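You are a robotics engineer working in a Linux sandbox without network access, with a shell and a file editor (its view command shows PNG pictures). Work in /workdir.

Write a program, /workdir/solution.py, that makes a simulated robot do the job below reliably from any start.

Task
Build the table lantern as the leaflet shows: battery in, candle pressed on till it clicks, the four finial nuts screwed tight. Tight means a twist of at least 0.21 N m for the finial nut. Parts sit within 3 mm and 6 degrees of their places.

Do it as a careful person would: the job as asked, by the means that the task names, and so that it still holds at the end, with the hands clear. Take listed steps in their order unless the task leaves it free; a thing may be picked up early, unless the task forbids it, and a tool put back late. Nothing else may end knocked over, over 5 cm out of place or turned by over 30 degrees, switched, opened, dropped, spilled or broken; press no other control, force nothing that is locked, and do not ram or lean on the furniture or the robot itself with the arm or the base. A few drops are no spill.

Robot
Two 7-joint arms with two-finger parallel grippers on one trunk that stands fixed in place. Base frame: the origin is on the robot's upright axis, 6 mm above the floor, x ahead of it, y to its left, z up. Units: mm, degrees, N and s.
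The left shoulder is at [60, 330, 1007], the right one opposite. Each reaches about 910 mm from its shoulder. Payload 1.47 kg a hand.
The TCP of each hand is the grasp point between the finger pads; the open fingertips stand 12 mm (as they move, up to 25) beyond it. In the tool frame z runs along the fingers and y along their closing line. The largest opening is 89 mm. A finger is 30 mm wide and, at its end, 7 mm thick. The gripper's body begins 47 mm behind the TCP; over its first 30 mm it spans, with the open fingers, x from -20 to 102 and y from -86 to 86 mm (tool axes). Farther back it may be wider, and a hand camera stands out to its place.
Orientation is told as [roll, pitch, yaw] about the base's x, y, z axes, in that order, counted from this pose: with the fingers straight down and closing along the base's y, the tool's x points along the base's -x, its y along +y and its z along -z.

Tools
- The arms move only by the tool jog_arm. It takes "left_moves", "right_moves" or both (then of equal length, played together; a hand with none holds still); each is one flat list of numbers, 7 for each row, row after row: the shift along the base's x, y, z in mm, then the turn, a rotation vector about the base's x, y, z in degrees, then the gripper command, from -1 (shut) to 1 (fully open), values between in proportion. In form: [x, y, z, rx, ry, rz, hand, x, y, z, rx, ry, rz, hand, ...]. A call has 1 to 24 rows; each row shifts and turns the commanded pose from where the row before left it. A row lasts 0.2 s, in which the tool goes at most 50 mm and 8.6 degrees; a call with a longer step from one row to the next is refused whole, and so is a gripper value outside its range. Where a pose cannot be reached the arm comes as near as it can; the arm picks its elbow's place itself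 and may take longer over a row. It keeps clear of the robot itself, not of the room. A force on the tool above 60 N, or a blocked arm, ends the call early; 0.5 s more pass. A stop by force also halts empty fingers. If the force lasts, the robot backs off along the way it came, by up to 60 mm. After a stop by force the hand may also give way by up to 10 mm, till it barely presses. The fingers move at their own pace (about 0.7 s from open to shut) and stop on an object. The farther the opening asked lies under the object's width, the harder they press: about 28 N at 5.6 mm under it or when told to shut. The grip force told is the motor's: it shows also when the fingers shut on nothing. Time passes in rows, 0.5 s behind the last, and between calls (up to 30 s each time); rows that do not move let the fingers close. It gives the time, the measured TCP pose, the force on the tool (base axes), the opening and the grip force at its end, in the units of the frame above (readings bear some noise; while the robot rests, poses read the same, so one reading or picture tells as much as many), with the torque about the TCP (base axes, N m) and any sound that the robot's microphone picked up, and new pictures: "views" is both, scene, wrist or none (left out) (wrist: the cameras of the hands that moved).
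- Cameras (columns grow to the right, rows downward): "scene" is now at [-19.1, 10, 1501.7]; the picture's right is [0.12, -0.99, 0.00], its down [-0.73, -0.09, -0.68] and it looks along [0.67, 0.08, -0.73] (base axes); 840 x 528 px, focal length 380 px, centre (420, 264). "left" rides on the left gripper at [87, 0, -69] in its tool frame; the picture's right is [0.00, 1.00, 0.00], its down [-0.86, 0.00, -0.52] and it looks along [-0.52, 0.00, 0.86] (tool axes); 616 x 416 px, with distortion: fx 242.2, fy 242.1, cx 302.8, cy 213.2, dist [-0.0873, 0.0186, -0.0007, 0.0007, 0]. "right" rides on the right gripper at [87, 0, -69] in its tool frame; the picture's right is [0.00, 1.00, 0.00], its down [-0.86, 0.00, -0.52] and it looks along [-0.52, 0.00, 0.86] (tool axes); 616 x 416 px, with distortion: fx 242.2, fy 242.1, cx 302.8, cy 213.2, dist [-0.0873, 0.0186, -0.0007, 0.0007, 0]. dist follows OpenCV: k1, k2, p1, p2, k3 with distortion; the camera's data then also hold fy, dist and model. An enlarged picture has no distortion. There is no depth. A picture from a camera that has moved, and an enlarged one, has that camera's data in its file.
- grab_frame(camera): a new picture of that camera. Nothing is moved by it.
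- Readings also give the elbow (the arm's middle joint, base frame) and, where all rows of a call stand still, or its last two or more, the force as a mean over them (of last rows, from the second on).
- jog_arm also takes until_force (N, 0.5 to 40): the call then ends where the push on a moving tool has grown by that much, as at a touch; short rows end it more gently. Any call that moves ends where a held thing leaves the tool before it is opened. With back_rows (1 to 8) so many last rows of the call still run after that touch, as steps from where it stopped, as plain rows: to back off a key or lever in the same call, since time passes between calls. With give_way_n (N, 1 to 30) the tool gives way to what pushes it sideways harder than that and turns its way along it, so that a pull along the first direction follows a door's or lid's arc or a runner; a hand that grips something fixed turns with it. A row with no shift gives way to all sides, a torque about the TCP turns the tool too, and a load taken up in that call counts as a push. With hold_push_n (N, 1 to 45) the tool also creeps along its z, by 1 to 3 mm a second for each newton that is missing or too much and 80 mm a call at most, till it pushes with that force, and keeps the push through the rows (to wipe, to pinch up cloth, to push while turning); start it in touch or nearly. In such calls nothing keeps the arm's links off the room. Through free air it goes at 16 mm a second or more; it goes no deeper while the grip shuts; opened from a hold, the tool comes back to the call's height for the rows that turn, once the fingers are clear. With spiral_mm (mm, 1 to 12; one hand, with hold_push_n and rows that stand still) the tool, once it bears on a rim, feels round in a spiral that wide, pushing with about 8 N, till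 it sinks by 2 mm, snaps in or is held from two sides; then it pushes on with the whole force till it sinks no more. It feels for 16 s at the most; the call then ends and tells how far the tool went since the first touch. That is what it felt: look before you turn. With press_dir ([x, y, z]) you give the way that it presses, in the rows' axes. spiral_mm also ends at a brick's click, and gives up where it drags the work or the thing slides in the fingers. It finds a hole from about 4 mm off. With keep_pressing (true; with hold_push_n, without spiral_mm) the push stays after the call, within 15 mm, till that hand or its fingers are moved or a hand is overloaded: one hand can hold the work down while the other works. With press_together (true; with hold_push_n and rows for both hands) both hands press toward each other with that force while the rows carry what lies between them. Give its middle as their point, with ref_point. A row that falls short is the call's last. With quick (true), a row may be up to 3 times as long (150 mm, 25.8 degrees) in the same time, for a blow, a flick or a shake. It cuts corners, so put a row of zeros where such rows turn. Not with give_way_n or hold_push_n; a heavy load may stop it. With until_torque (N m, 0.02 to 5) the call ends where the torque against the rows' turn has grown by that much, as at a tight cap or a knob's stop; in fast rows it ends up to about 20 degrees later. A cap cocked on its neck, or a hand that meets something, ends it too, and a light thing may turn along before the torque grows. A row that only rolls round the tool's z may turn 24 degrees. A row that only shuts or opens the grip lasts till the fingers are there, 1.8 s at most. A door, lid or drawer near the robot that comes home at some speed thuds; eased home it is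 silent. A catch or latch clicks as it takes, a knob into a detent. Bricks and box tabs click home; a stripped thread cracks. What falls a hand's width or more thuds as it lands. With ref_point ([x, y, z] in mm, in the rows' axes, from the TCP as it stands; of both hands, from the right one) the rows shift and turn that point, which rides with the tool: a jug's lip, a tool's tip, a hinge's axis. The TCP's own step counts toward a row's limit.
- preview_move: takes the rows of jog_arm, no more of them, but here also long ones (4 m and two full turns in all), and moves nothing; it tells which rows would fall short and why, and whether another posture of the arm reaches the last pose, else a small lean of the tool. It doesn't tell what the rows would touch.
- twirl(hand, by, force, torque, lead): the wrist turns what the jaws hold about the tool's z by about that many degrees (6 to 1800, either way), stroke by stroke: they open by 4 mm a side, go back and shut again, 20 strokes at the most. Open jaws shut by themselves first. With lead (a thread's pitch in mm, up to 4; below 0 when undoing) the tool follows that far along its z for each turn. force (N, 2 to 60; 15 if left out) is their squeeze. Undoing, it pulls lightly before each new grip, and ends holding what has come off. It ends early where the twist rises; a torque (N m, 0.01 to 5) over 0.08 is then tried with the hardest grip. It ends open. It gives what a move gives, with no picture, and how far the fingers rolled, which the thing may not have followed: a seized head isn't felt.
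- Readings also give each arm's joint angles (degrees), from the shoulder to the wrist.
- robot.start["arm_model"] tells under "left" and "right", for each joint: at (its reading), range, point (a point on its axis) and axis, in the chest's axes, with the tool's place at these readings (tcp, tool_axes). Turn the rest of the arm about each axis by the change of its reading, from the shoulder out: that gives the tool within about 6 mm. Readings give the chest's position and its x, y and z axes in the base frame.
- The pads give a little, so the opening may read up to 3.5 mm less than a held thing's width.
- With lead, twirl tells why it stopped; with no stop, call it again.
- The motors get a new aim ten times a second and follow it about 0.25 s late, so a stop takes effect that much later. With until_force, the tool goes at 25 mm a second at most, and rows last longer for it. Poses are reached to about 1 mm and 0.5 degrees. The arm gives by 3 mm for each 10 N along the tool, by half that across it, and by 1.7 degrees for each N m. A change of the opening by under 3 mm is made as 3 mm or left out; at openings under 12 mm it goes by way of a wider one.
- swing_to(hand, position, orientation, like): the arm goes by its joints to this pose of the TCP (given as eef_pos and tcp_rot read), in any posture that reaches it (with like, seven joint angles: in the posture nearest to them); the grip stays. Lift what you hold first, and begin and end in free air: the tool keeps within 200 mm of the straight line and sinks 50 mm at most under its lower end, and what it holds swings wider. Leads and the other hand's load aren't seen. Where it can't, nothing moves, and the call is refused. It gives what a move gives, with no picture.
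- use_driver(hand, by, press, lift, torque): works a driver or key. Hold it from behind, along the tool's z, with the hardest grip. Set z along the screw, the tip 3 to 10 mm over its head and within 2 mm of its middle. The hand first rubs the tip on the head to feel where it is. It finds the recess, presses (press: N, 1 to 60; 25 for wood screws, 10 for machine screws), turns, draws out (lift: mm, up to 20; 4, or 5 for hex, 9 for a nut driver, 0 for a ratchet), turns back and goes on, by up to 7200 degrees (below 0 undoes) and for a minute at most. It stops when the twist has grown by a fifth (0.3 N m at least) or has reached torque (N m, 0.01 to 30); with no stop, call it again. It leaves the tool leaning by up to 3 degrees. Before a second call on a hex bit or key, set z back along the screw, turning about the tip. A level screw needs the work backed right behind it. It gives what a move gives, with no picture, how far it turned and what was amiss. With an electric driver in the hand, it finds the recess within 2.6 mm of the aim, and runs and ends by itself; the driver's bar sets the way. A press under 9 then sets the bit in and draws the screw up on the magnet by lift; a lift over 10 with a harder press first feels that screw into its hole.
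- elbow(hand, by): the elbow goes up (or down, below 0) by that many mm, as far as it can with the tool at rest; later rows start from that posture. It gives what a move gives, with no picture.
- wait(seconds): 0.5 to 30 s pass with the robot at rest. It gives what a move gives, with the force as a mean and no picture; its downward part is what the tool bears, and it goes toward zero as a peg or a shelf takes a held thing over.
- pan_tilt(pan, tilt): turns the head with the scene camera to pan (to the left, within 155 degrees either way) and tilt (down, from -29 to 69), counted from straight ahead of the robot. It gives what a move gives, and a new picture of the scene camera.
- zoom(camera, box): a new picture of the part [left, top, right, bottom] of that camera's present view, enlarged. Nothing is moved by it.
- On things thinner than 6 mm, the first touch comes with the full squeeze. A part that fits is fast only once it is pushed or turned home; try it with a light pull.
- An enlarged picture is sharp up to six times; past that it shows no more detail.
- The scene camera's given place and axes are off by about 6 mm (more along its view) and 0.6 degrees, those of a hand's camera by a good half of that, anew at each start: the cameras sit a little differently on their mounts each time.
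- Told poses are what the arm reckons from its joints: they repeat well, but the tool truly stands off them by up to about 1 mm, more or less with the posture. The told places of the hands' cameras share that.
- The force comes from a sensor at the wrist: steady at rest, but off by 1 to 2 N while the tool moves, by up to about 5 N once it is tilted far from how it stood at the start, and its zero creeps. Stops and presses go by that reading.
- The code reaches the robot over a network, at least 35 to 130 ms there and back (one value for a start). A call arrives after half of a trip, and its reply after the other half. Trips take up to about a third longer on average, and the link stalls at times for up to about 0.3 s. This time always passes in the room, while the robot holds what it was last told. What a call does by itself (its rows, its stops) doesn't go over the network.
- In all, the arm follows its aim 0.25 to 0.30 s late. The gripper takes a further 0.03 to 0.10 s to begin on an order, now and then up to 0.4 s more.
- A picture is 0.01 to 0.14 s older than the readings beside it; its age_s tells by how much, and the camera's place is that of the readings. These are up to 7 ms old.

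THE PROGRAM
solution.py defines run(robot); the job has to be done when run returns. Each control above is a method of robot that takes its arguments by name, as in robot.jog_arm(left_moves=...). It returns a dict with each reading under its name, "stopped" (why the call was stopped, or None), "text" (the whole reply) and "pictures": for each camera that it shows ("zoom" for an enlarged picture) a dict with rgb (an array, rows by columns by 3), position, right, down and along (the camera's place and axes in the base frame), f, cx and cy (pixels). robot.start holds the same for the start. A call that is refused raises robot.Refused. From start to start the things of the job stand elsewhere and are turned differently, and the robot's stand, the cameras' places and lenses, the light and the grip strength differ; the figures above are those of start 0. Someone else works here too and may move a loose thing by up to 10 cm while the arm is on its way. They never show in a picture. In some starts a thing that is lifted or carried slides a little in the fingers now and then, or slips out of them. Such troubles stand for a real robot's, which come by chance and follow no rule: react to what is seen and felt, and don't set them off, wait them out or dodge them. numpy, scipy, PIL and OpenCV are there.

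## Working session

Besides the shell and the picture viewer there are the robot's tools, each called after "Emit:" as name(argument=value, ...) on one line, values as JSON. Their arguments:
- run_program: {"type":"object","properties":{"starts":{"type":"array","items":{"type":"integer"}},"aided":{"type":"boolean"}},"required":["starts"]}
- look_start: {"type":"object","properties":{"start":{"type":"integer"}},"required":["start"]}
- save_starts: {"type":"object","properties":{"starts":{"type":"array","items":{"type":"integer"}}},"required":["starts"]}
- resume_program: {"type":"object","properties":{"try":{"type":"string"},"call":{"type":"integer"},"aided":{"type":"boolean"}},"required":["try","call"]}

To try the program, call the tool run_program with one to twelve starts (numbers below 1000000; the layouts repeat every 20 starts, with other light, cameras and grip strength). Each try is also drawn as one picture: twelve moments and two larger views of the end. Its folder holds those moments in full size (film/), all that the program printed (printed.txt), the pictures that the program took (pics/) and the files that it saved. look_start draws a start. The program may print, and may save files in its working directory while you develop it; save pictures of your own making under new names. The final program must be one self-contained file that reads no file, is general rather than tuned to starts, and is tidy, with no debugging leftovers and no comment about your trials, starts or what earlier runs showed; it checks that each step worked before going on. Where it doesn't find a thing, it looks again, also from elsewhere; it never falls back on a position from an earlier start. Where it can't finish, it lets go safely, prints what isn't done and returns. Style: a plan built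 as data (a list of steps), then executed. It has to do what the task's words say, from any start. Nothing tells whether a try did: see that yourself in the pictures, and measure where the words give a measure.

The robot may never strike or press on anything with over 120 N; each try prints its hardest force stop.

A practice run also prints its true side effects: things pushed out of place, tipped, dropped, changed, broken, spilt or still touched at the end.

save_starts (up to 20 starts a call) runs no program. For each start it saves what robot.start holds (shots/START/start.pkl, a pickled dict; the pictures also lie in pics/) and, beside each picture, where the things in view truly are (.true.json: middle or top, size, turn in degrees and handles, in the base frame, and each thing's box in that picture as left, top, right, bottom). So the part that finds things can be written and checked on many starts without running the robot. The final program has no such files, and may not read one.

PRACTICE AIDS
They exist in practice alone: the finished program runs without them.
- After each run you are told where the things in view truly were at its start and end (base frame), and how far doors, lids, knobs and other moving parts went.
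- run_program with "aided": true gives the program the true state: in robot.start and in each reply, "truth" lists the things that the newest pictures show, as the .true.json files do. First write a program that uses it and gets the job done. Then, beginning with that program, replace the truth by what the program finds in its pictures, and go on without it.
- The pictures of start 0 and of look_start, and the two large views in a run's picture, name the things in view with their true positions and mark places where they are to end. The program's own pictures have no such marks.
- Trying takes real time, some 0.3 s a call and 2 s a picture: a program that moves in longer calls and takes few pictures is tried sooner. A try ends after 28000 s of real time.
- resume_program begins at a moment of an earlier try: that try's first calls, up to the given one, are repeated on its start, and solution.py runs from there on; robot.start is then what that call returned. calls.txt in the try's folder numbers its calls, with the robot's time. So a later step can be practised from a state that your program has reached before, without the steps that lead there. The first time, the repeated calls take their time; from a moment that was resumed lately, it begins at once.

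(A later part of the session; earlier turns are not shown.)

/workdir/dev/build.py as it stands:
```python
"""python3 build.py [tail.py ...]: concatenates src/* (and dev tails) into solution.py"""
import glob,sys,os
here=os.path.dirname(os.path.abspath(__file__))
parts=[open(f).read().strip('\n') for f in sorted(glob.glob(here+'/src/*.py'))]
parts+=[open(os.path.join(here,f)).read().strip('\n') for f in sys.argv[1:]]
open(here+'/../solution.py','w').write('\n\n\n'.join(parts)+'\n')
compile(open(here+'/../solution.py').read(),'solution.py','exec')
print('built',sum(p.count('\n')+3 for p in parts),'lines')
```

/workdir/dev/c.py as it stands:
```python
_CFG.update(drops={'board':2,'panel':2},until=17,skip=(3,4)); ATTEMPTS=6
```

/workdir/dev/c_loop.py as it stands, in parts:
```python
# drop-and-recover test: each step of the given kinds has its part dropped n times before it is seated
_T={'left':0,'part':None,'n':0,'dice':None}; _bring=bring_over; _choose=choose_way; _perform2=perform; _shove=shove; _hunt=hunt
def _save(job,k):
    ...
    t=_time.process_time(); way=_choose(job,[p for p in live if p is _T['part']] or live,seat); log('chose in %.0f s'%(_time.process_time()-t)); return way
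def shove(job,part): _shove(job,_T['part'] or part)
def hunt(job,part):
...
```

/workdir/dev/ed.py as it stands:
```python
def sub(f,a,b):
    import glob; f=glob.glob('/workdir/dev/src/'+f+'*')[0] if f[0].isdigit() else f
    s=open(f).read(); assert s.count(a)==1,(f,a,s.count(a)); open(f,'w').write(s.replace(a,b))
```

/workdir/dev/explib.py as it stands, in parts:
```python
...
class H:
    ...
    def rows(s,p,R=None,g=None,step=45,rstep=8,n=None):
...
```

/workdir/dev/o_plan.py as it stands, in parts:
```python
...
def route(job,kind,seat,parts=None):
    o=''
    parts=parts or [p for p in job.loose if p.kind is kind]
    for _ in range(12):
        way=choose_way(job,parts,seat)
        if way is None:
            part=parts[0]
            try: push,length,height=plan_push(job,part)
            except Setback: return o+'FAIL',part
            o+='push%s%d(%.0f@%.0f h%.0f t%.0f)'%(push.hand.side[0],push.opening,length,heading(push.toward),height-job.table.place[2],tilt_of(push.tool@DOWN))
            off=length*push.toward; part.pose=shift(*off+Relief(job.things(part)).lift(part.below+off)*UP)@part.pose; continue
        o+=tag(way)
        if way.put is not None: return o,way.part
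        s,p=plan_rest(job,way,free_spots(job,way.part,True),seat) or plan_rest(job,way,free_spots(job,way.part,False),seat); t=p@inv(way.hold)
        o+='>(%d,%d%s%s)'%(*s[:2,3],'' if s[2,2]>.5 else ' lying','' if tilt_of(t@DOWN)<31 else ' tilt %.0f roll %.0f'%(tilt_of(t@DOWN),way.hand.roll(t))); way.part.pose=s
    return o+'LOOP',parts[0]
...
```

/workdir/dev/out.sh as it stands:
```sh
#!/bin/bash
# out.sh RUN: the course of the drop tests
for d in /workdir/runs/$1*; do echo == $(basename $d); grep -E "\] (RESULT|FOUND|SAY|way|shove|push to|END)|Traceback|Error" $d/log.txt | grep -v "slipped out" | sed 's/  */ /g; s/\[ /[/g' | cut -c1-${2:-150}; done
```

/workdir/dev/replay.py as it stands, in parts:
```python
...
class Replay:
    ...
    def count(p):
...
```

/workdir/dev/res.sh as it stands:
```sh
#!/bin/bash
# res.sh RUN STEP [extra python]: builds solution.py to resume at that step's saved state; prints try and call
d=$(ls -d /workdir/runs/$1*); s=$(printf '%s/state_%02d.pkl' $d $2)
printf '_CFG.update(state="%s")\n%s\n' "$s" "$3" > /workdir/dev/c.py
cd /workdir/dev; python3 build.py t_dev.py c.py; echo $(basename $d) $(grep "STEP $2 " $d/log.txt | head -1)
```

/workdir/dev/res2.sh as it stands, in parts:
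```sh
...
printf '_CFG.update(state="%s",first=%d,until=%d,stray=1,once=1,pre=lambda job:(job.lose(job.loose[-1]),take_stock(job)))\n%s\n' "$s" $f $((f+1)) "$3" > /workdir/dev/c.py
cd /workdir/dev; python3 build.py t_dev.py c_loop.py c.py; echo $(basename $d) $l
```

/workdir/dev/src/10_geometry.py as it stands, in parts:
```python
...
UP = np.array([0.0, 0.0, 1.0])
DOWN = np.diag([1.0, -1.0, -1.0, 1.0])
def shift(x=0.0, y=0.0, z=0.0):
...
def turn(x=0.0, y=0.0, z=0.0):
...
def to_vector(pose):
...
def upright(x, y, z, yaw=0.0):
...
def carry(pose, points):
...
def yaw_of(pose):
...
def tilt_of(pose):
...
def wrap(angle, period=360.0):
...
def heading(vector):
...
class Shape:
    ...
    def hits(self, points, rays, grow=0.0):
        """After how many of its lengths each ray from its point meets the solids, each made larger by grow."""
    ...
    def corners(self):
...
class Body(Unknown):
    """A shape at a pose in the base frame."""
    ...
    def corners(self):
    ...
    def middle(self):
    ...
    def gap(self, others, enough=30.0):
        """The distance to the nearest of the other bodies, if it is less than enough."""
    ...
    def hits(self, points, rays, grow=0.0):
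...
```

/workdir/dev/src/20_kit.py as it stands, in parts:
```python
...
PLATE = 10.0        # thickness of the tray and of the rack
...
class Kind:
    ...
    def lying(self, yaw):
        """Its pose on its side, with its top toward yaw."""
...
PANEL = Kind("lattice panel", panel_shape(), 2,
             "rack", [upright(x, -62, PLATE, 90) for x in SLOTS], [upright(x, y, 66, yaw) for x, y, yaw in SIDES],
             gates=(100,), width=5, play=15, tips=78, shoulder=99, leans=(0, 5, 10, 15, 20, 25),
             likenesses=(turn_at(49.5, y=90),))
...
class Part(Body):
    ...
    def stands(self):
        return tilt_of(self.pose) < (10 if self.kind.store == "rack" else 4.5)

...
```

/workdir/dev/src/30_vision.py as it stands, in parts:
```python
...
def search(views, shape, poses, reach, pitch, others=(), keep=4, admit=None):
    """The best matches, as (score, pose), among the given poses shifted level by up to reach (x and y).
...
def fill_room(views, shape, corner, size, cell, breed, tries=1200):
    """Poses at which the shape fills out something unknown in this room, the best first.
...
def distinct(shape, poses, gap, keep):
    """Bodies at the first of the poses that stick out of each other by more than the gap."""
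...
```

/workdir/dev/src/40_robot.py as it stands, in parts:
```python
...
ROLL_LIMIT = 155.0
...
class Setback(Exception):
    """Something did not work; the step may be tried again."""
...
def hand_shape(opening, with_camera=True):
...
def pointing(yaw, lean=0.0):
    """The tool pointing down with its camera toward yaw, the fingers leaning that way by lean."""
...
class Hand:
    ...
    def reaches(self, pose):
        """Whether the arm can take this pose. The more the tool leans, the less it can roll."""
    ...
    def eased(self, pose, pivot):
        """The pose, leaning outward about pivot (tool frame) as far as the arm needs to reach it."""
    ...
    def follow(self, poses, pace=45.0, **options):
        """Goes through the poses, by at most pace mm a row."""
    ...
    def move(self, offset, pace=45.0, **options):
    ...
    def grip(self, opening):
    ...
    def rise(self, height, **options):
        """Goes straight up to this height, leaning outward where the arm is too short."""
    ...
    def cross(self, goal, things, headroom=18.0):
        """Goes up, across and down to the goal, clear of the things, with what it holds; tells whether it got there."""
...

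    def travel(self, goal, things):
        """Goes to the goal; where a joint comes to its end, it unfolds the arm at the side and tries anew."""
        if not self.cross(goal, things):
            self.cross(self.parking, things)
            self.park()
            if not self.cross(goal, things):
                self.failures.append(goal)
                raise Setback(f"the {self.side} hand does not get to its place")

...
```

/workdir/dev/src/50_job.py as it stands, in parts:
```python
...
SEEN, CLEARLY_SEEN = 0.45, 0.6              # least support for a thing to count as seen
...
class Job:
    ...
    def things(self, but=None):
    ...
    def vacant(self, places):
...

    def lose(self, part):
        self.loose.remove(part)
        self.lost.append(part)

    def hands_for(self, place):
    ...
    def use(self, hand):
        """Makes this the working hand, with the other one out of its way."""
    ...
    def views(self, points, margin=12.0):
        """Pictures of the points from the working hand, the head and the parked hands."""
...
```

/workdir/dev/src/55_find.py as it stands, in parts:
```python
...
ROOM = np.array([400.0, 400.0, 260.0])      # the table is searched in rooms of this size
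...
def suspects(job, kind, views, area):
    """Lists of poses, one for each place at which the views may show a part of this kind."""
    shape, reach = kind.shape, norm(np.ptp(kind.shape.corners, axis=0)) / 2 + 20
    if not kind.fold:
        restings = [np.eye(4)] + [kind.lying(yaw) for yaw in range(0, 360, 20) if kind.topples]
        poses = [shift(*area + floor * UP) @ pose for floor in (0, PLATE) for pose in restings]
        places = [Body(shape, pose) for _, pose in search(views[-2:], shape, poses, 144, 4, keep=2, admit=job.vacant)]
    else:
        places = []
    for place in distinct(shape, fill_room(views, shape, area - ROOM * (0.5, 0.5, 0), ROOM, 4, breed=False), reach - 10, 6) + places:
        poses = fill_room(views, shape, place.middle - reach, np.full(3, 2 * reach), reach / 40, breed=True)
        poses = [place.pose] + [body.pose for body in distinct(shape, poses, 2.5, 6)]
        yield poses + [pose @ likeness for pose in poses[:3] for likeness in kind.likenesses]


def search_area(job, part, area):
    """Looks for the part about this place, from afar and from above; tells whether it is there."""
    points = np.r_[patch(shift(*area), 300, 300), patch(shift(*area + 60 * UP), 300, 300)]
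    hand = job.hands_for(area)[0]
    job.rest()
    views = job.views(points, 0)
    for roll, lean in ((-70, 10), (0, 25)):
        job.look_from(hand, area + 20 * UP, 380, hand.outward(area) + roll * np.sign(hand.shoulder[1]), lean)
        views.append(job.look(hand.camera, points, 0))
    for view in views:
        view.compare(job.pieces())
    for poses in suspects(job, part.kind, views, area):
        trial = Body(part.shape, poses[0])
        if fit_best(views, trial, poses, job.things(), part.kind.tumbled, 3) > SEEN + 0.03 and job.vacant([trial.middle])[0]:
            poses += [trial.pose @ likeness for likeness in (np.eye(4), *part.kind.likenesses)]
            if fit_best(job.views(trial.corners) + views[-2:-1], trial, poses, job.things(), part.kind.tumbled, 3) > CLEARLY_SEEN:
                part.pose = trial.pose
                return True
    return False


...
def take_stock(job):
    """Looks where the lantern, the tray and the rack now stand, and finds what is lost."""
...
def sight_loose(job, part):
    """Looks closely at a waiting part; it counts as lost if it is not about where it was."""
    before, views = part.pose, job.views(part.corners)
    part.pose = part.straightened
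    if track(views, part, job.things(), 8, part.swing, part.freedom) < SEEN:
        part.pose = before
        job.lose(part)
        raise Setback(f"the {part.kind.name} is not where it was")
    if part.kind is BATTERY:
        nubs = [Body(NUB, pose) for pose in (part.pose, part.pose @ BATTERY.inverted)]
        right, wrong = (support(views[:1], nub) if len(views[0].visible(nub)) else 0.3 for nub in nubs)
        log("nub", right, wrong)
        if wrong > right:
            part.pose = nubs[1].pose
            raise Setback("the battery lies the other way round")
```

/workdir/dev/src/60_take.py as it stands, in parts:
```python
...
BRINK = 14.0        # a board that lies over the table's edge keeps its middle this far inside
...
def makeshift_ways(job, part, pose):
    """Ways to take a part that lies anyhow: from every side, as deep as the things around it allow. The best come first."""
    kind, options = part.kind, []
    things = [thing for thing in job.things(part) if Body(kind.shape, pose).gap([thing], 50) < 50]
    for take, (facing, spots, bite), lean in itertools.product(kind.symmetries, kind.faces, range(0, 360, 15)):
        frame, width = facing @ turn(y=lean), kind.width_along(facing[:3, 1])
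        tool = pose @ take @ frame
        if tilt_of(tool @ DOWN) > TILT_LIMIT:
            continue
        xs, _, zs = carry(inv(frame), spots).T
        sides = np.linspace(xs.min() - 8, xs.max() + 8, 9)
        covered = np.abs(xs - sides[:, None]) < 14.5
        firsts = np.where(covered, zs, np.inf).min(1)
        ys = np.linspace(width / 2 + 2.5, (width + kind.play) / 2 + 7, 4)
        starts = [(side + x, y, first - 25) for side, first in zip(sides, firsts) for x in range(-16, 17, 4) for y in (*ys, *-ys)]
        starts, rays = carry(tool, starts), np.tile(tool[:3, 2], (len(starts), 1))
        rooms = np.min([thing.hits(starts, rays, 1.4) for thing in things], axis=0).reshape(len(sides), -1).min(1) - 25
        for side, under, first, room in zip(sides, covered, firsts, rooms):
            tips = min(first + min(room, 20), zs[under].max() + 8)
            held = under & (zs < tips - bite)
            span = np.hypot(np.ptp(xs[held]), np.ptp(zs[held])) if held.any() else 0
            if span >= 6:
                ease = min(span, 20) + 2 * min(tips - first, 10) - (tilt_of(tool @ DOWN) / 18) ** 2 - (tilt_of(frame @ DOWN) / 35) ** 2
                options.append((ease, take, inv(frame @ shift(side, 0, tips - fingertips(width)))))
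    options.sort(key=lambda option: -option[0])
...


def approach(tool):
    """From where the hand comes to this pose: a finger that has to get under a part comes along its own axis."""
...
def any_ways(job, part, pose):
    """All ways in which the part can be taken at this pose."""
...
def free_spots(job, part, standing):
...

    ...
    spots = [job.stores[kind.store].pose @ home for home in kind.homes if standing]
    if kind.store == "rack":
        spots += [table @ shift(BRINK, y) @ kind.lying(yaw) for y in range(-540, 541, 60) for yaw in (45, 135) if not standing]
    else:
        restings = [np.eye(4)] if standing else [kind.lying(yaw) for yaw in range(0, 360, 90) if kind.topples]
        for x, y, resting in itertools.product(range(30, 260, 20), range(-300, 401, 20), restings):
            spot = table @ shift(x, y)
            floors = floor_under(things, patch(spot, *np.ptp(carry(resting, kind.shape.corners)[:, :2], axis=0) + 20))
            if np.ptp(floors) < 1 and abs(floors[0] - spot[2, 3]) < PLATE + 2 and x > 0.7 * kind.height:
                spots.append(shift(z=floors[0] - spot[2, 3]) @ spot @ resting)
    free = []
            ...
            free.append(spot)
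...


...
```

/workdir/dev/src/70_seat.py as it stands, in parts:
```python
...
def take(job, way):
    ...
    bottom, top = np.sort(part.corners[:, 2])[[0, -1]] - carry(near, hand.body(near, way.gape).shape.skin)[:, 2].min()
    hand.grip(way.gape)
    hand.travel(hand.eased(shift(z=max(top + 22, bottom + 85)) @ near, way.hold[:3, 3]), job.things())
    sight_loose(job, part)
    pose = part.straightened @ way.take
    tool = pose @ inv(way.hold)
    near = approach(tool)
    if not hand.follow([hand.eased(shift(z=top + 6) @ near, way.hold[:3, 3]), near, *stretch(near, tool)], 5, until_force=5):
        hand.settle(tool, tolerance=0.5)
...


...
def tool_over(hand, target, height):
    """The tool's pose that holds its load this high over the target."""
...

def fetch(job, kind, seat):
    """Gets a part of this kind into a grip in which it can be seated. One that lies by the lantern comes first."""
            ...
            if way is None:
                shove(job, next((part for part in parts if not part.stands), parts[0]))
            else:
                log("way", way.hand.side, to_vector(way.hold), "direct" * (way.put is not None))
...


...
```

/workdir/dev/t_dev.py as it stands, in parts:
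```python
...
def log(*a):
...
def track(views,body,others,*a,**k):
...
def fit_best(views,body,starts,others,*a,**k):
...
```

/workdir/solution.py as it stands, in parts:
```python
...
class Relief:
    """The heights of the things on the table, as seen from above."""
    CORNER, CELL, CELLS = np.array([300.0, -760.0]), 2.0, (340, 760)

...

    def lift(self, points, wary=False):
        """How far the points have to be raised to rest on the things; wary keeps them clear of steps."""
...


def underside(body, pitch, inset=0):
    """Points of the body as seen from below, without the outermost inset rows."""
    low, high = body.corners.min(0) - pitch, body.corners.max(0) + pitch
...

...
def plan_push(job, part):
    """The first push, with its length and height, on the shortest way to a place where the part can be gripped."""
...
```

View /tmp/m.png

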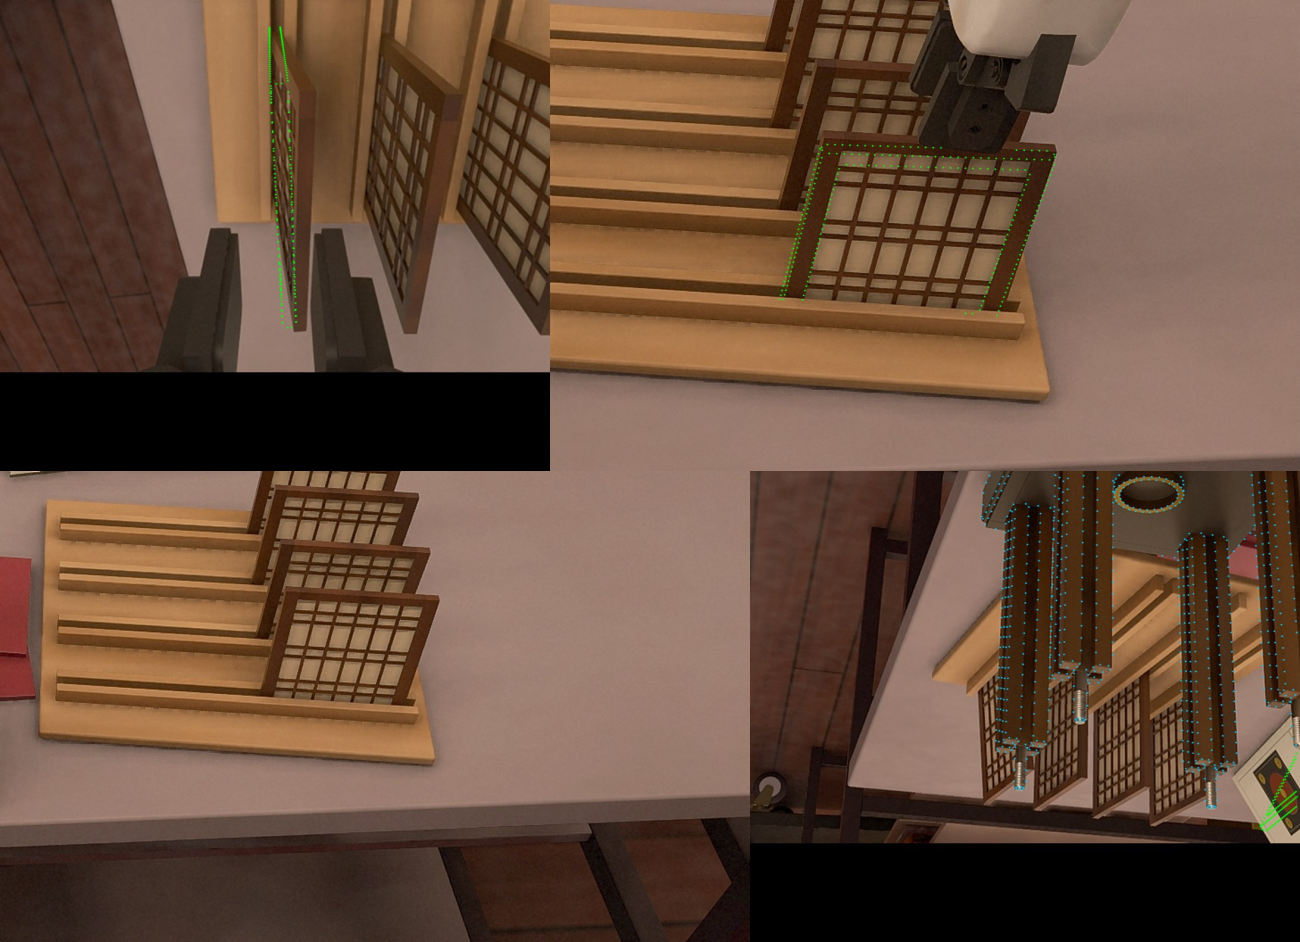

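```bash
cd /workdir/dev; cp -r src src_v3; cat > src/65_push.py <<'EOF'
# ---------------------------------------------------------------- pushing a part to where it can be gripped

STRIDE = 5.0
STANCES = ((90, 0), (-90, 0), (0, 44), (180, 44), (0, 0), (180, 0))     # roll against the push, and opening
SLANTS = [(0, 0), (0, 15), (0, 35), (20, 0), (-20, 0), (20, 20), (-20, 20), (35, 0), (-35, 0), (0, 55)]   # sideways, outward


class Relief:
    """The heights of the things on the table, as seen from above."""
    CORNER, CELL, CELLS = np.array([300.0, -760.0]), 2.0, (340, 760)

    def __init__(self, things):
        self.heights = np.zeros(self.CELLS, np.float32)
        for index in range(self.CELLS[0]):
            cells = np.c_[np.full(self.CELLS[1], index), np.arange(self.CELLS[1])]
            starts, rays = np.c_[self.CORNER + self.CELL * cells, np.full(len(cells), 2000)], np.tile(-UP, (len(cells), 1))
            self.heights[index] = 2000 - np.min([thing.hits(starts, rays) for thing in things], axis=0, initial=2000)
        self.swollen = cv2.dilate(self.heights, np.ones((3, 3)))

    def lifts(self, points, offsets, wary=False):
        """How far the points, moved by each offset, have to be raised to rest on the things; wary keeps them clear of steps."""
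        cells = (points[:, :2] + np.asarray(offsets)[:, None, :2] - self.CORNER) / self.CELL
        xs, ys = np.moveaxis(np.clip(np.round(cells), 0, np.subtract(self.CELLS, 1)).astype(int), -1, 0)
        return ((self.swollen if wary else self.heights)[xs, ys] - points[:, 2]).max(1)


def underside(body, pitch, inset=0):
    """Points of the body as seen from below, without the outermost inset rows."""
    low, high = body.corners.min(0) - pitch, body.corners.max(0) + pitch
    xs, ys = np.mgrid[low[0]:high[0]:pitch, low[1]:high[1]:pitch]
    zs = body.hits(np.c_[xs.ravel(), ys.ravel(), 0 * xs.ravel()], np.tile(UP, (xs.size, 1))).reshape(xs.shape)
    return np.dstack([xs, ys, zs])[cv2.erode(np.isfinite(zs).astype(np.uint8), np.ones((2 * inset + 1,) * 2)) > 0]


@dataclass
class Stance:
    """A hand behind a part, with its fingertips at height 0. They bear on the part between its sole and its brim."""
    hand: Hand
    opening: float
    tool: np.ndarray
    sole: float
    brim: float
    keen: bool      # the edge that leads is the lowest

    @cached_property
    def below(self):
        body = self.hand.body(self.tool, self.opening)
        skin = carry(self.tool, body.shape.skin)
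        return np.r_[underside(body, 5), skin[skin[:, 2] < 45]]


@dataclass
class Push:
    """A straight push of a part that has been moved by offset. With a side, it rears a board up against a wall at its end."""
    offset: np.ndarray
    yaw: float
    length: float
    side: float = 0.0
    reared: np.ndarray = None
    stance: Stance = None
    height: float = 0.0

    @property
    def toward(self):
        return carry(turn(z=self.yaw), (1, 0, 0))

    def arc(self, height):
        """The shifts of a fingertip, this high above the board's foot, that pinch the board against the wall and raise it."""
        angles = np.linspace(np.arcsin(np.clip((height - 1) / self.side, 0, 1)), np.pi / 2, 19)
        backs = (self.side - 2.5) * np.cos(angles) + 4 * np.sin(angles)
        rises = (self.side - 2.5) * np.sin(angles) + np.cos(angles) - height
        return np.outer(backs[0] + 2.5 * np.cos(angles[0]) - backs, self.toward) + np.outer(np.maximum(rises, 0), UP)


class Pusher:
    """Finds the shortest series of pushes after which a part can be gripped."""

    def __init__(self, job, part):
        self.job, self.part, self.relief = job, part, Relief(job.things(part))
        self.skin, self.below = carry(part.pose, part.shape.skin), underside(part, 1.5, inset=1)
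        self.board = part.kind.store == "rack"
        self.yaws = [yaw_of(thing.pose) + angle for thing in (*job.stores.values(), job.lantern)
                     for angle in range(0, 360, 45 if thing is job.lantern else 90)]

    def inside(self, offsets):
        return carry(inv(self.job.table.pose), self.part.middle + offsets)[..., 0]

    @lru_cache
    def stances(self, yaw):
        part, found = self.part, []
        frame = upright(*part.middle[:2], 0, yaw)
        xs, ys, zs = carry(inv(frame), self.skin).T
        for (aside, out), (roll, opening), hand in itertools.product(SLANTS, STANCES, self.job.hands_for(part.middle)):
            tool = turn(*carry(turn(z=wrap(yaw, 90)), (aside, -out, 0))) @ pointing(yaw + roll)
            fingers = carry(inv(turn(z=yaw)) @ tool, hand_shape(opening).skin)
            lowest = fingers[:, 2].min()
            tips = fingers[fingers[:, 2] < lowest + 4]
            ahead = np.abs(ys) < np.ptp(tips[:, 1]) / 2 + 3
            if np.ptp(ys) < opening + 25 * (opening > 0) or opening and abs(tool[2, 1]) > 0.03:
                continue
            near = fingers[fingers[:, 2] < lowest + np.ptp(zs[ahead]) + 1]
            tool = shift(*carry(frame, (xs[ahead].min() - 4 - near[:, 0].max(), -tips[:, 1].mean(), -lowest))) @ tool
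            rear = zs[ahead & (xs < xs[ahead].min() + 6)]
            if abs(hand.roll(tool)) < ROLL_LIMIT and hand.body(shift(z=rear.min()) @ tool, opening).gap([part], 1) == 1:
                keen = tips[tips[:, 2] < lowest + 1, 0].max() > tips[:, 0].max() - 1.5
                found.append(Stance(hand, opening, tool, rear.min(), rear.max() - 2.5, keen))
        return found

    def pushes(self, offset):
        """The pushes for which the part itself has room."""
        lengths = np.arange(0, 91, STRIDE)
        for yaw in self.yaws:
            offsets = offset + np.outer(lengths, carry(turn(z=yaw), (1, 0, 0)))
            brink = BRINK if self.board and not self.part.stands else min(self.inside(offset), 70)
            blocked = (np.diff(self.relief.lifts(self.below, offsets)) > 1.5) | (self.inside(offsets[1:]) < brink)
            room = lengths[np.argmax(np.r_[blocked, True])]
            yield from (Push(offset, yaw, length) for length in {15, 30, 60, room} if 15 <= length <= room)
            if self.board and abs(self.part.pose[2, 1]) > 0.6:
                yield from self.rearings(offset, yaw, room)

    def rearings(self, offset, yaw, room):
        """The push that rears the board up, if a side of the rack or the tray stands square across its way."""
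        part, kind = self.part, self.part.kind
        floor = self.skin[:, 2].min() + np.diff(self.relief.lifts(self.below, [0 * offset, offset]))[0]
        frame = upright(*(part.middle + offset)[:2], floor, yaw)
        starts, rays = carry(frame, [(0, y, z) for y in (-25, 0, 25) for z in (3, 7)]), np.tile(frame[:3, 0], (6, 1))
        walls = np.min([store.hits(starts, rays) for store in self.job.stores.values()], axis=0)
        half = carry(inv(frame), self.skin + offset)[:, 0].max()
        if walls.max() < half + room + 2 * STRIDE and np.ptp(walls) < 0.5:
            sideways = abs(part.pose[:3, 0] @ frame[:3, 0]) > 0.71
            side = np.ptp(kind.shape.corners, axis=0)[0 if sideways else 2]
            reared = frame @ upright(walls[0] - 2.5, 0, side / 2, 90) @ turn(y=90 * sideways) @ shift(z=-kind.height / 2)
            yield Push(offset, yaw, max(walls[0] + half - side, 0), side, reared)

    def equip(self, push):
        """Gives the push a stance and a height at which the hand has room all the way; tells whether there is one."""
        offsets = push.offset + np.outer(np.linspace(0, push.length + 4, int(push.length / STRIDE) + 2), push.toward)
        levels = np.minimum.accumulate(self.relief.lifts(self.below, offsets)) - self.relief.lifts(self.below, 0 * offsets[:1])
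        for stance in self.stances(push.yaw):
            rough = shift(*offsets[0] + (stance.sole + levels[0]) * UP) @ stance.tool
            if push.side and not stance.keen or not stance.hand.reaches(rough):
                continue
            height = max(self.relief.lifts(stance.below, offsets, wary=True).max() + 1.2, stance.sole + levels[-1] - 9 * (push.side > 0))
            route = np.r_[offsets[[0, -1]], offsets[-1] + push.arc(1)[3::3] if push.side else np.zeros((0, 3))]
            if (height < stance.brim + levels[-1] and (self.relief.lifts(stance.below, route, wary=True) < height + route[:, 2]).all()
                    and all(stance.hand.reaches(shift(*offset + height * UP) @ stance.tool) for offset in route)):
                push.stance, push.height = stance, height
                return True
        return False

    def first_push(self):
        job, part, order, visited = self.job, self.part, itertools.count(), {(0, 0)}
        queue = [(0, next(order), 0, None, None)]
        while queue and len(visited) < (500 if part.kind is PANEL else 150):
            _, _, cost, push, first = heapq.heappop(queue)
            end = push.offset + push.length * push.toward if push else np.zeros(3)
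            if push:
                cell = tuple(np.round(end[:2] / 14))
                if not push.side and cell in visited or not self.equip(push):
                    continue
                pose = push.reared if push.side else shift(*end + self.relief.lifts(self.below, [end])[0] * UP) @ part.pose
                hopeless = part.kind is PANEL and abs(pose[2, 1]) > 0.9 and self.inside(end) > BRINK + 10
                if not hopeless and any(any_ways(job, part, pose)):
                    log("push to", end, cost, len(visited), push.side)
                    return first
                if push.side:
                    continue
                visited.add(cell)
            for step in self.pushes(end):
                total = cost + 50 + step.length
                heapq.heappush(queue, (total - 150 * (step.side == part.kind.height), next(order), total, step, first or step))
        return None


def shove(job, part, push):
    """Pushes the part with the fingertips, which first feel for what is under them, and finds it again."""
    hand, tool = job.use(push.stance.hand), shift(z=push.height) @ push.stance.tool
    log("shove", hand.side, push.stance.opening, to_vector(tool), push.yaw, push.length, push.side, push.height - job.table.place[2])
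    hand.travel(hand.eased(shift(z=part.corners[:, 2].max() + 30 - push.height) @ tool, (0, 0, 25)), job.things(), push.stance.opening)
    if hand.follow([shift(z=5) @ tool], 4, until_force=5):
        hand.failures.append(tool)
    else:
        if hand.follow([shift(z=-4) @ tool], 1, until_force=3):
            tool = shift(z=hand.pose[2, 3] + 1 - tool[2, 3]) @ tool
        hand.follow([tool])
        hand.move((push.length + 4 + 5 * (push.side > 0)) * push.toward, 2, until_force=5)
        if push.side and np.abs(np.cross(UP, push.toward) @ part.pose[:3, :3]).max() > 0.96:
            hand.follow([shift(*offset) @ hand.pose for offset in push.arc(push.height - Body(part.shape, push.reared).corners[:, 2].min())], 2)
            hand.move(8 * UP, 1)
        else:
            hand.move(2 * UP - 4 * push.toward)
    job.lose(part)
    take_stock(job)
EOF
python3 - <<'EOF'
from ed import sub
sub('70','''                shove(job, next((part for part in parts if not part.stands), parts[0]))
''','''                make_room(job, parts)
''')
sub('70','''def fetch(job''','''def make_room(job, parts):
    """Pushes one of the parts, none of which can be gripped where it is."""
    for part in sorted(parts, key=lambda part: part.stands):
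        push = Pusher(job, part).first_push()
        if push:
            return shove(job, part, push)
    job.lose(parts[0])
    raise Setback(f"the {parts[0].kind.name} lies where it cannot be gripped")


def fetch(job''')
sub('70','''    hand.grip(way.gape)
    hand.travel(hand.eased(shift(z=max(top + 22, bottom + 85)) @ near, way.hold[:3, 3]), job.things())
''','''    hand.travel(hand.eased(shift(z=max(top + 22, bottom + 85)) @ near, way.hold[:3, 3]), job.things(), way.gape)
''')
sub('70','''    near = approach(tool)
    if not''','''    near = shift(*kind.height * (part.pose - part.straightened)[:3, 2]) @ approach(tool)
    if not''')
sub('40','''    def travel(self, goal, things):
        """Goes to the goal; where a joint comes to its end, it unfolds the arm at the side and tries anew."""
''','''    def travel(self, goal, things, opening=None):
        """Goes to the goal; where a joint comes to its end, it unfolds the arm at the side and tries anew."""
        if opening not in (None, self.asked):
            lifts = (lift for lift in range(0, 200, 20) if self.body(shift(z=lift) @ self.pose, opening).gap(things, 15) == 15)
            self.rise(self.pose[2, 3] + next(lifts, 200))
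            self.grip(opening)
''')
sub('20','''        return tilt_of(self.pose) < (10 if self.kind.store == "rack" else 4.5)''','''        return tilt_of(self.pose) < (15 if self.kind.store == "rack" and abs(self.pose[2, 0]) < 0.06 else 4.5)''')
sub('55','''    part.pose = part.straightened
    if track(views, part, job.things(), 8, part.swing, part.freedom) < SEEN:
''','''    leans = (-12, -8, -4, 0, 4, 8, 12) if part.stands and part.kind.store == "rack" else (0,)
    fit_best(views, part, [part.straightened @ turn(x=lean) for lean in leans], job.things(), part.freedom, 2)
    if track(views, part, job.things(), 8, part.swing, part.freedom) < SEEN + 0.05:
''')
sub('55','''    if not kind.fold:
        restings = [np.eye(4)] + [kind.lying(yaw) for yaw in range(0, 360, 20) if kind.topples]
        poses = [shift(*area + floor * UP) @ pose for floor in (0, PLATE) for pose in restings]
        places = [Body(shape, pose) for _, pose in search(views[-2:], shape, poses, 144, 4, keep=2, admit=job.vacant)]
    else:
        places = []
    for place in distinct(shape, fill_room(views, shape, area - ROOM * (0.5, 0.5, 0), ROOM, 4, breed=False), reach - 10, 6) + places:
''','''    if kind.store == "rack":
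        restings = [turn(z=yaw_of(job.stores["rack"].pose) + 90) @ turn(x=lean) for lean in (-7, 0, 7)]
    else:
        restings = [np.eye(4)] + [kind.lying(yaw) for yaw in range(0, 360, 20) if kind.topples and not kind.fold]
    poses = [shift(*area + floor * UP) @ pose for floor in (0, PLATE) for pose in restings]
    places = [Body(shape, pose) for _, pose in search(views[-2:], shape, poses, 144, 4, job.things(), keep=2, admit=job.vacant)]
    corner = np.minimum(area - ROOM * (0.5, 0.5, 0), (FARTHEST - ROOM[0], np.inf, np.inf))
    for place in distinct(shape, fill_room(views, shape, corner, ROOM, 4, breed=False), reach - 10, 6) + places:
''')
sub('55','''AREAS =''','''FARTHEST = 870.0                            # and no farther ahead than this
AREAS =''')
sub('55','''> SEEN + 0.03 and job.vacant([trial.middle])[0]:''','''> SEEN + 0.03 and job.admits(trial):''')
sub('55','''            if fit_best(job.views(trial.corners) + views[-2:-1], trial, poses, job.things(), part.kind.tumbled, 3) > CLEARLY_SEEN:
''','''            closer = job.views(trial.corners) + views[-2:-1]
            if fit_best(closer, trial, poses, job.things(), part.kind.tumbled, 3) > CLEARLY_SEEN and job.admits(trial):
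''')
sub('50','''    def lose(self''','''    def admits(self, body):
        """Whether there is room for the body among the things."""
        return self.vacant(0.8 * carry(body.pose, body.shape.skin) + 0.2 * body.middle).mean() > 0.85

    def lose(self''')
sub('55',"144, 4, job.things(), keep=2","144, 4, keep=2")
sub('60','''        sides = np.linspace(xs.min() - 8, xs.max() + 8, 9)''','''        sides = np.linspace(xs.min() - 8, xs.max() + 8, 9 if lean else 27)''')
sub('60','''        for side, under, first, room in zip(sides, covered, firsts, rooms):
            tips = min(first + min(room, 20), zs[under].max() + 8)
''','''        for (side, under, first, room), depth in itertools.product(zip(sides, covered, firsts, rooms), (20, 12)):
            if depth < 20 and room < depth + 3:
                continue
            tips = min(first + min(room, depth), zs[under].max() + 8)
''')
sub('c_loop.py',"_shove=shove;","_room=make_room;")
sub('c_loop.py',"def shove(job,part): _shove(job,_T['part'] or part)","def make_room(job,parts): _room(job,[_T['part']] if _T['part'] else parts)")
sub('o_plan.py','''            try: push,length,height=plan_push(job,part)
            except Setback: return o+'FAIL',part
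            o+='push%s%d(%.0f@%.0f h%.0f t%.0f)'%(push.hand.side[0],push.opening,length,heading(push.toward),height-job.table.place[2],tilt_of(push.tool@DOWN))
            off=length*push.toward; part.pose=shift(*off+Relief(job.things(part)).lift(part.below+off)*UP)@part.pose; continue''','''            P=Pusher(job,part); p=P.first_push()
            if p is None: return o+'FAIL',part
            o+='%s%s%d(%.0f@%.0f h%.0f t%.0f)'%('rear%d'%p.side if p.side else 'push',p.stance.hand.side[0],p.stance.opening,p.length,p.yaw,p.height-job.table.place[2],tilt_of(p.stance.tool@DOWN))
            off=p.length*p.toward; part.pose=p.reared if p.side else shift(*off+P.relief.lifts(P.below,[off])[0]*UP)@part.pose; continue''')
EOF
python3 build.py t_dev.py; export OMP_NUM_THREADS=1; for r in 044_start4 044_start5; do for s in $(seq 31 39); do echo $r:$s; done; done | timeout 570 xargs -P2 -n1 python3 o_route.py
```

```text
built 2417 lines
start4:31 skirt at [ 563. -134.   13.] up [ 0.  1. -0.]: rear36r0(5@-5 h1 t0)r0f13 1s
start4:33 skirt at [567. 205.  13.] up [0. 1. 0.]: l90x[tilt 0 roll 154]>(472,495 lying)l0[tilt 90 roll -68]>(592,-153)r0f13 2s
start4:34 skirt at [ 692. -161.   28.] up [-0. -0.  1.]: r0f13 0s
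start4:32 skirt at [588.  56.  48.] up [ 0. -0.  1.]: pushl0(15@96 h59 t0)pushl0(25@276 h60 t20)r0f13 8s
start4:35 skirt at [625. -69.   3.] up [ 0.  1. -0.]: pushr0(60@6 h1 t35)r90x[tilt 0 roll -20]>(530,-162 lying)r15[tilt 90 roll 42]>(691,-162)r0f13 5s
start4:37 lattice at [576. -75.  30.] up [0.04 1.   0.08]: l45[tilt 91 roll -33]>(581,-277 tilt 45 roll -48)r5 0s
start4:39 lattice at [706. -41.  16.] up [-0.    0.96  0.27]: rear91r0(19@265 h1 t20)r75[tilt 15 roll 155]>(631,-281 tilt 75 roll 86)r5 2s
start4:36 skirt at [645. -79.  11.] up [0.02 0.99 0.12]: pushr0(90@2 h3 t20)rear36r0(18@265 h1 t15)r8t3f43 5s
start5:31 skirt at [ 548. -145.    3.] up [ 0. -1.  0.]: rear36r0(13@-4 h1 t0)r0f13 1s
start5:32 skirt at [ 629. -153.   21.] up [ 0.   -0.89  0.46]: rear36r0(4@-4 h21 t0)r0f13 1s
start5:34 skirt at [640. -71.  18.] up [-0. -0.  1.]: r15>(611,-146)r0f13 0s
start5:35 skirt at [540. -64.   9.] up [-0.01 -0.94  0.34]: r90x[tilt 20 roll -30]>(534,-373 lying)r0[tilt 90 roll -36]>(611,-146)r0f13 2s
start5:33 skirt at [667.  27.  10.] up [ 0.   -0.08  1.  ]: FAIL 3s
start5:36 lattice at [ 659. -263.   61.] up [-0.04 -0.05  1.  ]: pushr0(15@8 h51 t0)r15>(602,-269)r10 1s
start5:38 lattice at [ 674. -193.   59.] up [ 0.   -0.17  0.99]: r10 0s
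start5:37 lattice at [734.  35.   3.] up [-0. -1.  0.]: pushr0(60@86 h1 t20)rear91l0(116@98 h1 t15)l45[tilt 45 roll 18]>(602,-269 tilt 45 roll 131)r10 16s
```

```bash
cd /workdir/dev; cat >> c_loop.py <<'EOF'
def _lays(*poses):
    """instead of being dropped, the parts are let go at these poses (functions of job)"""
    poses=list(poses); inner=bring_over
    def over(job,way,seat):
        if _T['left']>0 and poses:
            if _T['part'] is not None: log('RESULT',_T['n'],way.part.kind.name,'regained')
            _T['left']-=1; _T['n']+=1; _T['part']=way.part; _T['fresh']=True; pose=poses.pop(0)(job); hand=way.hand
            pose=min((pose@s for s in way.part.kind.turns),key=lambda p:abs(hand.roll(p@inv(hand.hold))))
            hand.travel(tool_over(hand,pose,0),job.things()); hand.load=None; hand.grip(70); hand.move(100*UP); raise Setback('laid down')
        _T['left']=0; inner(job,way,seat)
    globals()['bring_over']=over
EOF
sed -i 's/python3 build.py t_dev.py c.py/python3 build.py t_dev.py c_loop.py c.py/' res.sh
./res.sh 042_start23 9 '_CFG.update(until=11,drops={"board":1}); ATTEMPTS=4; _lays(lambda j:j.stores["rack"].pose@upright(-55,62,22,90)@turn(x=-25), lambda j:upright(720,-40,j.table.place[2]+15,20)@turn(x=35))'
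```

```text
built 2462 lines
042_start23 [474] STEP 9 skirt board 1 t 641.5 cpu 65 real 689
```

Emit:
resume_program(try="042_start23", call=474, aided=true)

```text
start 23: the program ran to its end; ended at 2517 s after 1339 calls; force stops 0; side effects: none; picture: runs/045_start23/film.png
truly, at the start (base frame, mm): lantern base middle [770.0, 25.0, 825.0], turned -89.0 degrees; lantern battery middle [783.0, 339.0, 751.0], turned -98.0 degrees; grooved post middle [623.0, 317.0, 811.0], turned -98.0 degrees; skirt board middle [580.0, -232.0, 759.0], turned -82.0 degrees; lattice panel middle [598.0, -354.0, 790.0], turned -82.0 degrees; grooved post middle [614.0, 252.0, 811.0], turned -98.0 degrees; skirt board middle [629.0, -224.0, 759.0], turned -82.0 degrees; lattice panel middle [647.0, -347.0, 790.0], turned -82.0 degrees; grooved post middle [559.0, 326.0, 811.0], turned -98.0 degrees; skirt board middle [679.0, -217.0, 759.0], turned -82.0 degrees; lattice panel middle [697.0, -340.0, 790.0], turned -82.0 degrees; grooved post middle [550.0, 262.0, 811.0], turned -98.0 degrees; skirt board middle [728.0, -210.0, 759.0], turned -82.0 degrees; lattice panel middle [746.0, -332.0, 790.0], turned -82.0 degrees; top frame middle [619.0, 426.0, 754.0], turned -98.0 degrees; lantern roof middle [771.0, 428.0, 763.0], turned -98.0 degrees
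truly, at the end (base frame, mm): lantern base middle [586.0, 13.0, 825.0], turned -89.0 degrees; lantern battery middle [586.0, 13.0, 771.0], turned 0.0 degrees; grooved post middle [623.0, 317.0, 811.0], turned -98.0 degrees; skirt board middle [599.0, -214.0, 750.0], turned -81.0 degrees; lattice panel middle [597.0, -355.0, 790.0], turned -81.0 degrees; grooved post middle [614.0, 252.0, 811.0], turned -98.0 degrees; skirt board middle [628.0, -223.0, 759.0], turned 99.0 degrees; lattice panel middle [647.0, -347.0, 790.0], turned -81.0 degrees; grooved post middle [559.0, 326.0, 811.0], turned -98.0 degrees; skirt board middle [678.0, -217.0, 759.0], turned -81.0 degrees; lattice panel middle [696.0, -340.0, 790.0], turned -81.0 degrees; grooved post middle [640.0, -38.0, 831.0], turned -84.0 degrees; skirt board middle [727.0, -210.0, 759.0], turned -81.0 degrees; lattice panel middle [745.0, -332.0, 790.0], turned -81.0 degrees; top frame middle [619.0, 426.0, 754.0], turned -98.0 degrees; lantern roof middle [771.0, 428.0, 763.0], turned -98.0 degrees
```

```bash
cd /workdir/dev; ./out.sh 045 | uniq -f1
```

```text
== 045_start23
[474] way right [-11. -0. 44.66 180. 0. 0. ] direct
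[493] SAY skirt board 1: laid down
[530] FOUND 1 skirt board [599.3 -228.8 19.8] up [0. -0.92 0.4 ] TRUTH miss [0.3 -0.8 -0.8] yaw -81.0 tilt 66
[530] push to [0.26 15.21 0. ] 117.50640869440703 2 36.0
[530] shove right 0 [608.29 -288.7 771.14 106.92 124.09 -18.85] 98.50130109086066 15 0.0 13.384541831938463
[573] FOUND 1 skirt board [600.3 -214.7 19.4] up [0. -0.92 0.38] TRUTH miss [0.3 -0.7 -1.1] yaw -81.0 tilt 68
[573] push to [0. 0. 0.] 50 1 36.0
[573] shove right 0 [565.59 -219.87 775.1 117.5 136.36 0. ] 8.501301090860663 0 36.0 21.351778569017142
[618] FOUND 1 skirt board [600.3 -214.7 19.5] up [0. -0.92 0.39] TRUTH miss [-0.7 -0.7 -1.1] yaw -81.0 tilt 68
[618] push to [0. 0. 0.] 50 1 36.0
[618] shove right 0 [565.58 -219.92 775.1 117.5 136.36 0. ] 8.501301090860663 0 36.0 21.351778569017142
[663] FOUND 1 skirt board [600.6 -214.7 19.4] up [0. -0.92 0.38] TRUTH miss [-0.4 -0.7 -1.2] yaw -81.0 tilt 68
[663] push to [0. 0. 0.] 50 1 36.0
[663] shove right 0 [565.88 -219.85 775.1 117.5 136.36 0. ] 8.501301090860663 0 36.0 21.351778569017142
[708] FOUND 1 skirt board [600.4 -214.8 19.5] up [-0. 0.92 0.39] TRUTH miss [-0.6 -0.8 -1.1] yaw -81.0 tilt 68
[708] push to [0. 0. 0.] 50 1 36.0
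[708] shove right 0 [565.72 -219.98 775.1 117.5 136.36 0. ] 8.501301090860663 0 36.0 21.351778569017142
[753] FOUND 1 skirt board [600.3 -214.4 19.5] up [-0. 0.92 0.39] TRUTH miss [-0.7 -0.4 -1.1] yaw -81.0 tilt 68
[753] push to [0. 0. 0.] 50 1 36.0
[753] shove right 0 [565.56 -219.6 775.1 117.5 136.36 0. ] 8.501301090860663 0 36.0 21.351778569017142
[798] FOUND 1 skirt board [600.3 -214.6 19.5] up [0. -0.92 0.39] TRUTH miss [-0.7 -0.6 -1.1] yaw -81.0 tilt 68
[798] push to [0. 0. 0.] 50 1 36.0
[798] shove right 0 [565.66 -219.8 775.1 117.5 136.36 0. ] 8.501301090860663 0 36.0 21.351778569017142
[843] FOUND 1 skirt board [600.7 -214.7 19.5] up [0. -0.92 0.38] TRUTH miss [-0.3 -0.7 -1.1] yaw -81.0 tilt 68
[843] push to [0. 0. 0.] 50 1 36.0
[843] shove right 0 [566.04 -219.86 775.1 117.5 136.36 0. ] 8.501301090860663 0 36.0 21.351778569017142
[888] FOUND 1 skirt board [600.5 -214.5 19.5] up [-0. 0.92 0.38] TRUTH miss [-0.5 -0.5 -1.1] yaw -81.0 tilt 68
[888] push to [0. 0. 0.] 50 1 36.0
[888] shove right 0 [565.8 -219.72 775.1 117.5 136.36 0. ] 8.501301090860663 0 36.0 21.351778569017142
[933] FOUND 1 skirt board [600.6 -214.5 19.4] up [0. -0.92 0.38] TRUTH miss [-0.4 -0.5 -1.1] yaw -81.0 tilt 68
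[933] push to [0. 0. 0.] 50 1 36.0
[933] shove right 0 [565.9 -219.67 775.1 117.5 136.36 0. ] 8.501301090860663 0 36.0 21.351778569017142
[978] FOUND 1 skirt board [600.7 -214.6 19.6] up [-0.01 0.92 0.38] TRUTH miss [-0.3 -0.6 -1. ] yaw -81.0 tilt 68
[978] push to [0. 0. 0.] 50 1 36.0
[978] shove right 0 [565.97 -219.79 775.1 117.5 136.36 0. ] 8.501301090860663 0 36.0 21.351778569017142
[1023] FOUND 1 skirt board [601.1 -214.4 19.4] up [0. -0.93 0.38] TRUTH miss [0.1 -0.4 -1.1] yaw -82.0 tilt 68
[1023] push to [0. 0. 0.] 50 1 36.0
[1023] shove right 0 [566.34 -219.6 775.1 117.5 136.36 0. ] 8.501301090860663 0 36.0 21.351778569017142
[1068] FOUND 1 skirt board [600.9 -214.6 19.4] up [-0.01 0.93 0.37] TRUTH miss [-0.1 -0.6 -1.1] yaw -82.0 tilt 68
[1068] push to [0. 0. 0.] 50 1 36.0
[1068] shove right 0 [566.11 -219.76 775.1 117.5 136.36 0. ] 8.501301090860663 0 36.0 21.351778569017142
[1113] FOUND 1 skirt board [600.6 -214.8 19.5] up [-0. 0.92 0.38] TRUTH miss [-0.4 -0.8 -1.1] yaw -82.0 tilt 68
[1113] push to [0. 0. 0.] 50 1 36.0
[1113] shove right 0 [565.84 -220.03 775.1 117.5 136.36 0. ] 8.501301090860663 0 36.0 21.351778569017142
[1158] FOUND 1 skirt board [600.7 -214.9 19.5] up [0. -0.92 0.38] TRUTH miss [-0.3 -0.9 -1.1] yaw -82.0 tilt 68
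[1158] push to [0. 0. 0.] 50 1 36.0
[1158] shove right 0 [565.95 -220.06 775.1 117.5 136.36 0. ] 8.501301090860663 0 36.0 21.351778569017142
[1203] FOUND 1 skirt board [600.9 -214.8 19.4] up [0. -0.93 0.38] TRUTH miss [-0.1 -0.8 -1.2] yaw -82.0 tilt 68
[1203] push to [0. 0. 0.] 50 1 36.0
[1203] shove right 0 [566.12 -220.01 775.1 117.5 136.36 0. ] 8.501301090860663 0 36.0 21.351778569017142
[1248] FOUND 1 skirt board [600.8 -214.8 19.4] up [0. -0.92 0.38] TRUTH miss [-0.2 -0.8 -1.1] yaw -82.0 tilt 68
[1248] push to [0. 0. 0.] 50 1 36.0
[1248] shove right 0 [566.03 -219.97 775.1 117.5 136.36 0. ] 8.501301090860663 0 36.0 21.351778569017142
[1293] FOUND 1 skirt board [600.8 -214.9 19.5] up [-0. 0.93 0.38] TRUTH miss [-0.2 -0.9 -1.1] yaw -82.0 tilt 68
[1293] push to [0. 0. 0.] 50 1 36.0
[1293] shove right 0 [566.08 -220.14 775.1 117.5 136.36 0. ] 8.501301090860663 0 36.0 21.351778569017142
[1338] FOUND 1 skirt board [600.7 -214.7 19.4] up [0. -0.92 0.38] TRUTH miss [-0.3 -0.7 -1.1] yaw -82.0 tilt 68
[1338] push to [0. 0. 0.] 50 1 36.0
[1338] shove right 0 [565.98 -219.87 775.1 117.5 136.36 0. ] 8.501301090860663 0 36.0 21.351778569017142
[1383] FOUND 1 skirt board [601. -214.9 19.4] up [-0.01 0.93 0.37] TRUTH miss [-0. -0.9 -1.2] yaw -82.0 tilt 68
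[1383] push to [0. 0. 0.] 50 1 36.0
[1383] shove right 0 [566.19 -220.05 775.1 117.5 136.36 0. ] 8.501301090860663 0 36.0 21.351778569017142
[1428] FOUND 1 skirt board [601. -215. 19.4] up [-0. 0.93 0.38] TRUTH miss [-0. -1. -1.1] yaw -82.0 tilt 68
[1428] push to [0. 0. 0.] 50 1 36.0
[1428] shove right 0 [566.24 -220.2 775.1 117.5 136.36 0. ] 8.501301090860663 0 36.0 21.351778569017142
[1473] FOUND 1 skirt board [601.1 -215. 19.4] up [0. -0.93 0.37] TRUTH miss [0.1 -1. -1.2] yaw -82.0 tilt 68
[1473] push to [0. 0. 0.] 50 1 36.0
[1473] shove right 0 [566.32 -220.15 775.1 117.5 136.36 0. ] 8.501301090860663 0 36.0 21.351778569017142
[1518] FOUND 1 skirt board [601.1 -214.5 19.5] up [0. -0.92 0.38] TRUTH miss [0.1 -0.5 -1.1] yaw -82.0 tilt 68
[1518] push to [0. 0. 0.] 50 1 36.0
[1518] shove right 0 [566.33 -219.73 775.1 117.5 136.36 0. ] 8.501301090860663 0 36.0 21.351778569017142
[1563] FOUND 1 skirt board [601.1 -214.2 19.5] up [-0.01 0.93 0.38] TRUTH miss [0.1 -0.2 -1.1] yaw -82.0 tilt 68
[1563] push to [0. 0. 0.] 50 1 36.0
[1563] shove right 0 [566.32 -219.39 775.1 117.5 136.36 0. ] 8.501301090860663 0 36.0 21.351778569017142
[1608] FOUND 1 skirt board [601.2 -214.3 19.4] up [0. -0.93 0.37] TRUTH miss [0.2 -0.3 -1.2] yaw -82.0 tilt 68
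[1608] SAY skirt board 1: the skirt board cannot be gripped for its seat
[1608] RESULT 1 skirt board FAILED
[1612] way right [-11. -0. 44.66 180. 0. 0. ] direct
[1633] SAY skirt board 2: laid down
[1669] FOUND 2 skirt board [724. -52.3 2.5] up [-0. -1. -0.] TRUTH miss [0. -0.3 -1.1] yaw -153.0 tilt 90
[1669] way right [13.38 -18. 23.09 -0. -127.28 -127.28] 
[1699] way right [40.13 0. 48.66 -0. -180. -0. ] 
[1723] way right [-11. -0. 44.66 180. 0. 0. ] direct
[1734] RESULT 2 skirt board regained
[1739] SAY skirt board 2: the lantern is not where it was
[1761] way right [-11. -0. 44.66 180. 0. 0. ] direct
[1770] RESULT 2 skirt board regained
[1775] SAY skirt board 2: the lantern is not where it was
[1783] RESULT 2 skirt board regained
[1788] SAY skirt board 2: the lantern is not where it was
[1788] RESULT 2 skirt board FAILED
[1813] SAY The lantern is built.
[1813] END t 2517.1 cpu 324 real 1744
```

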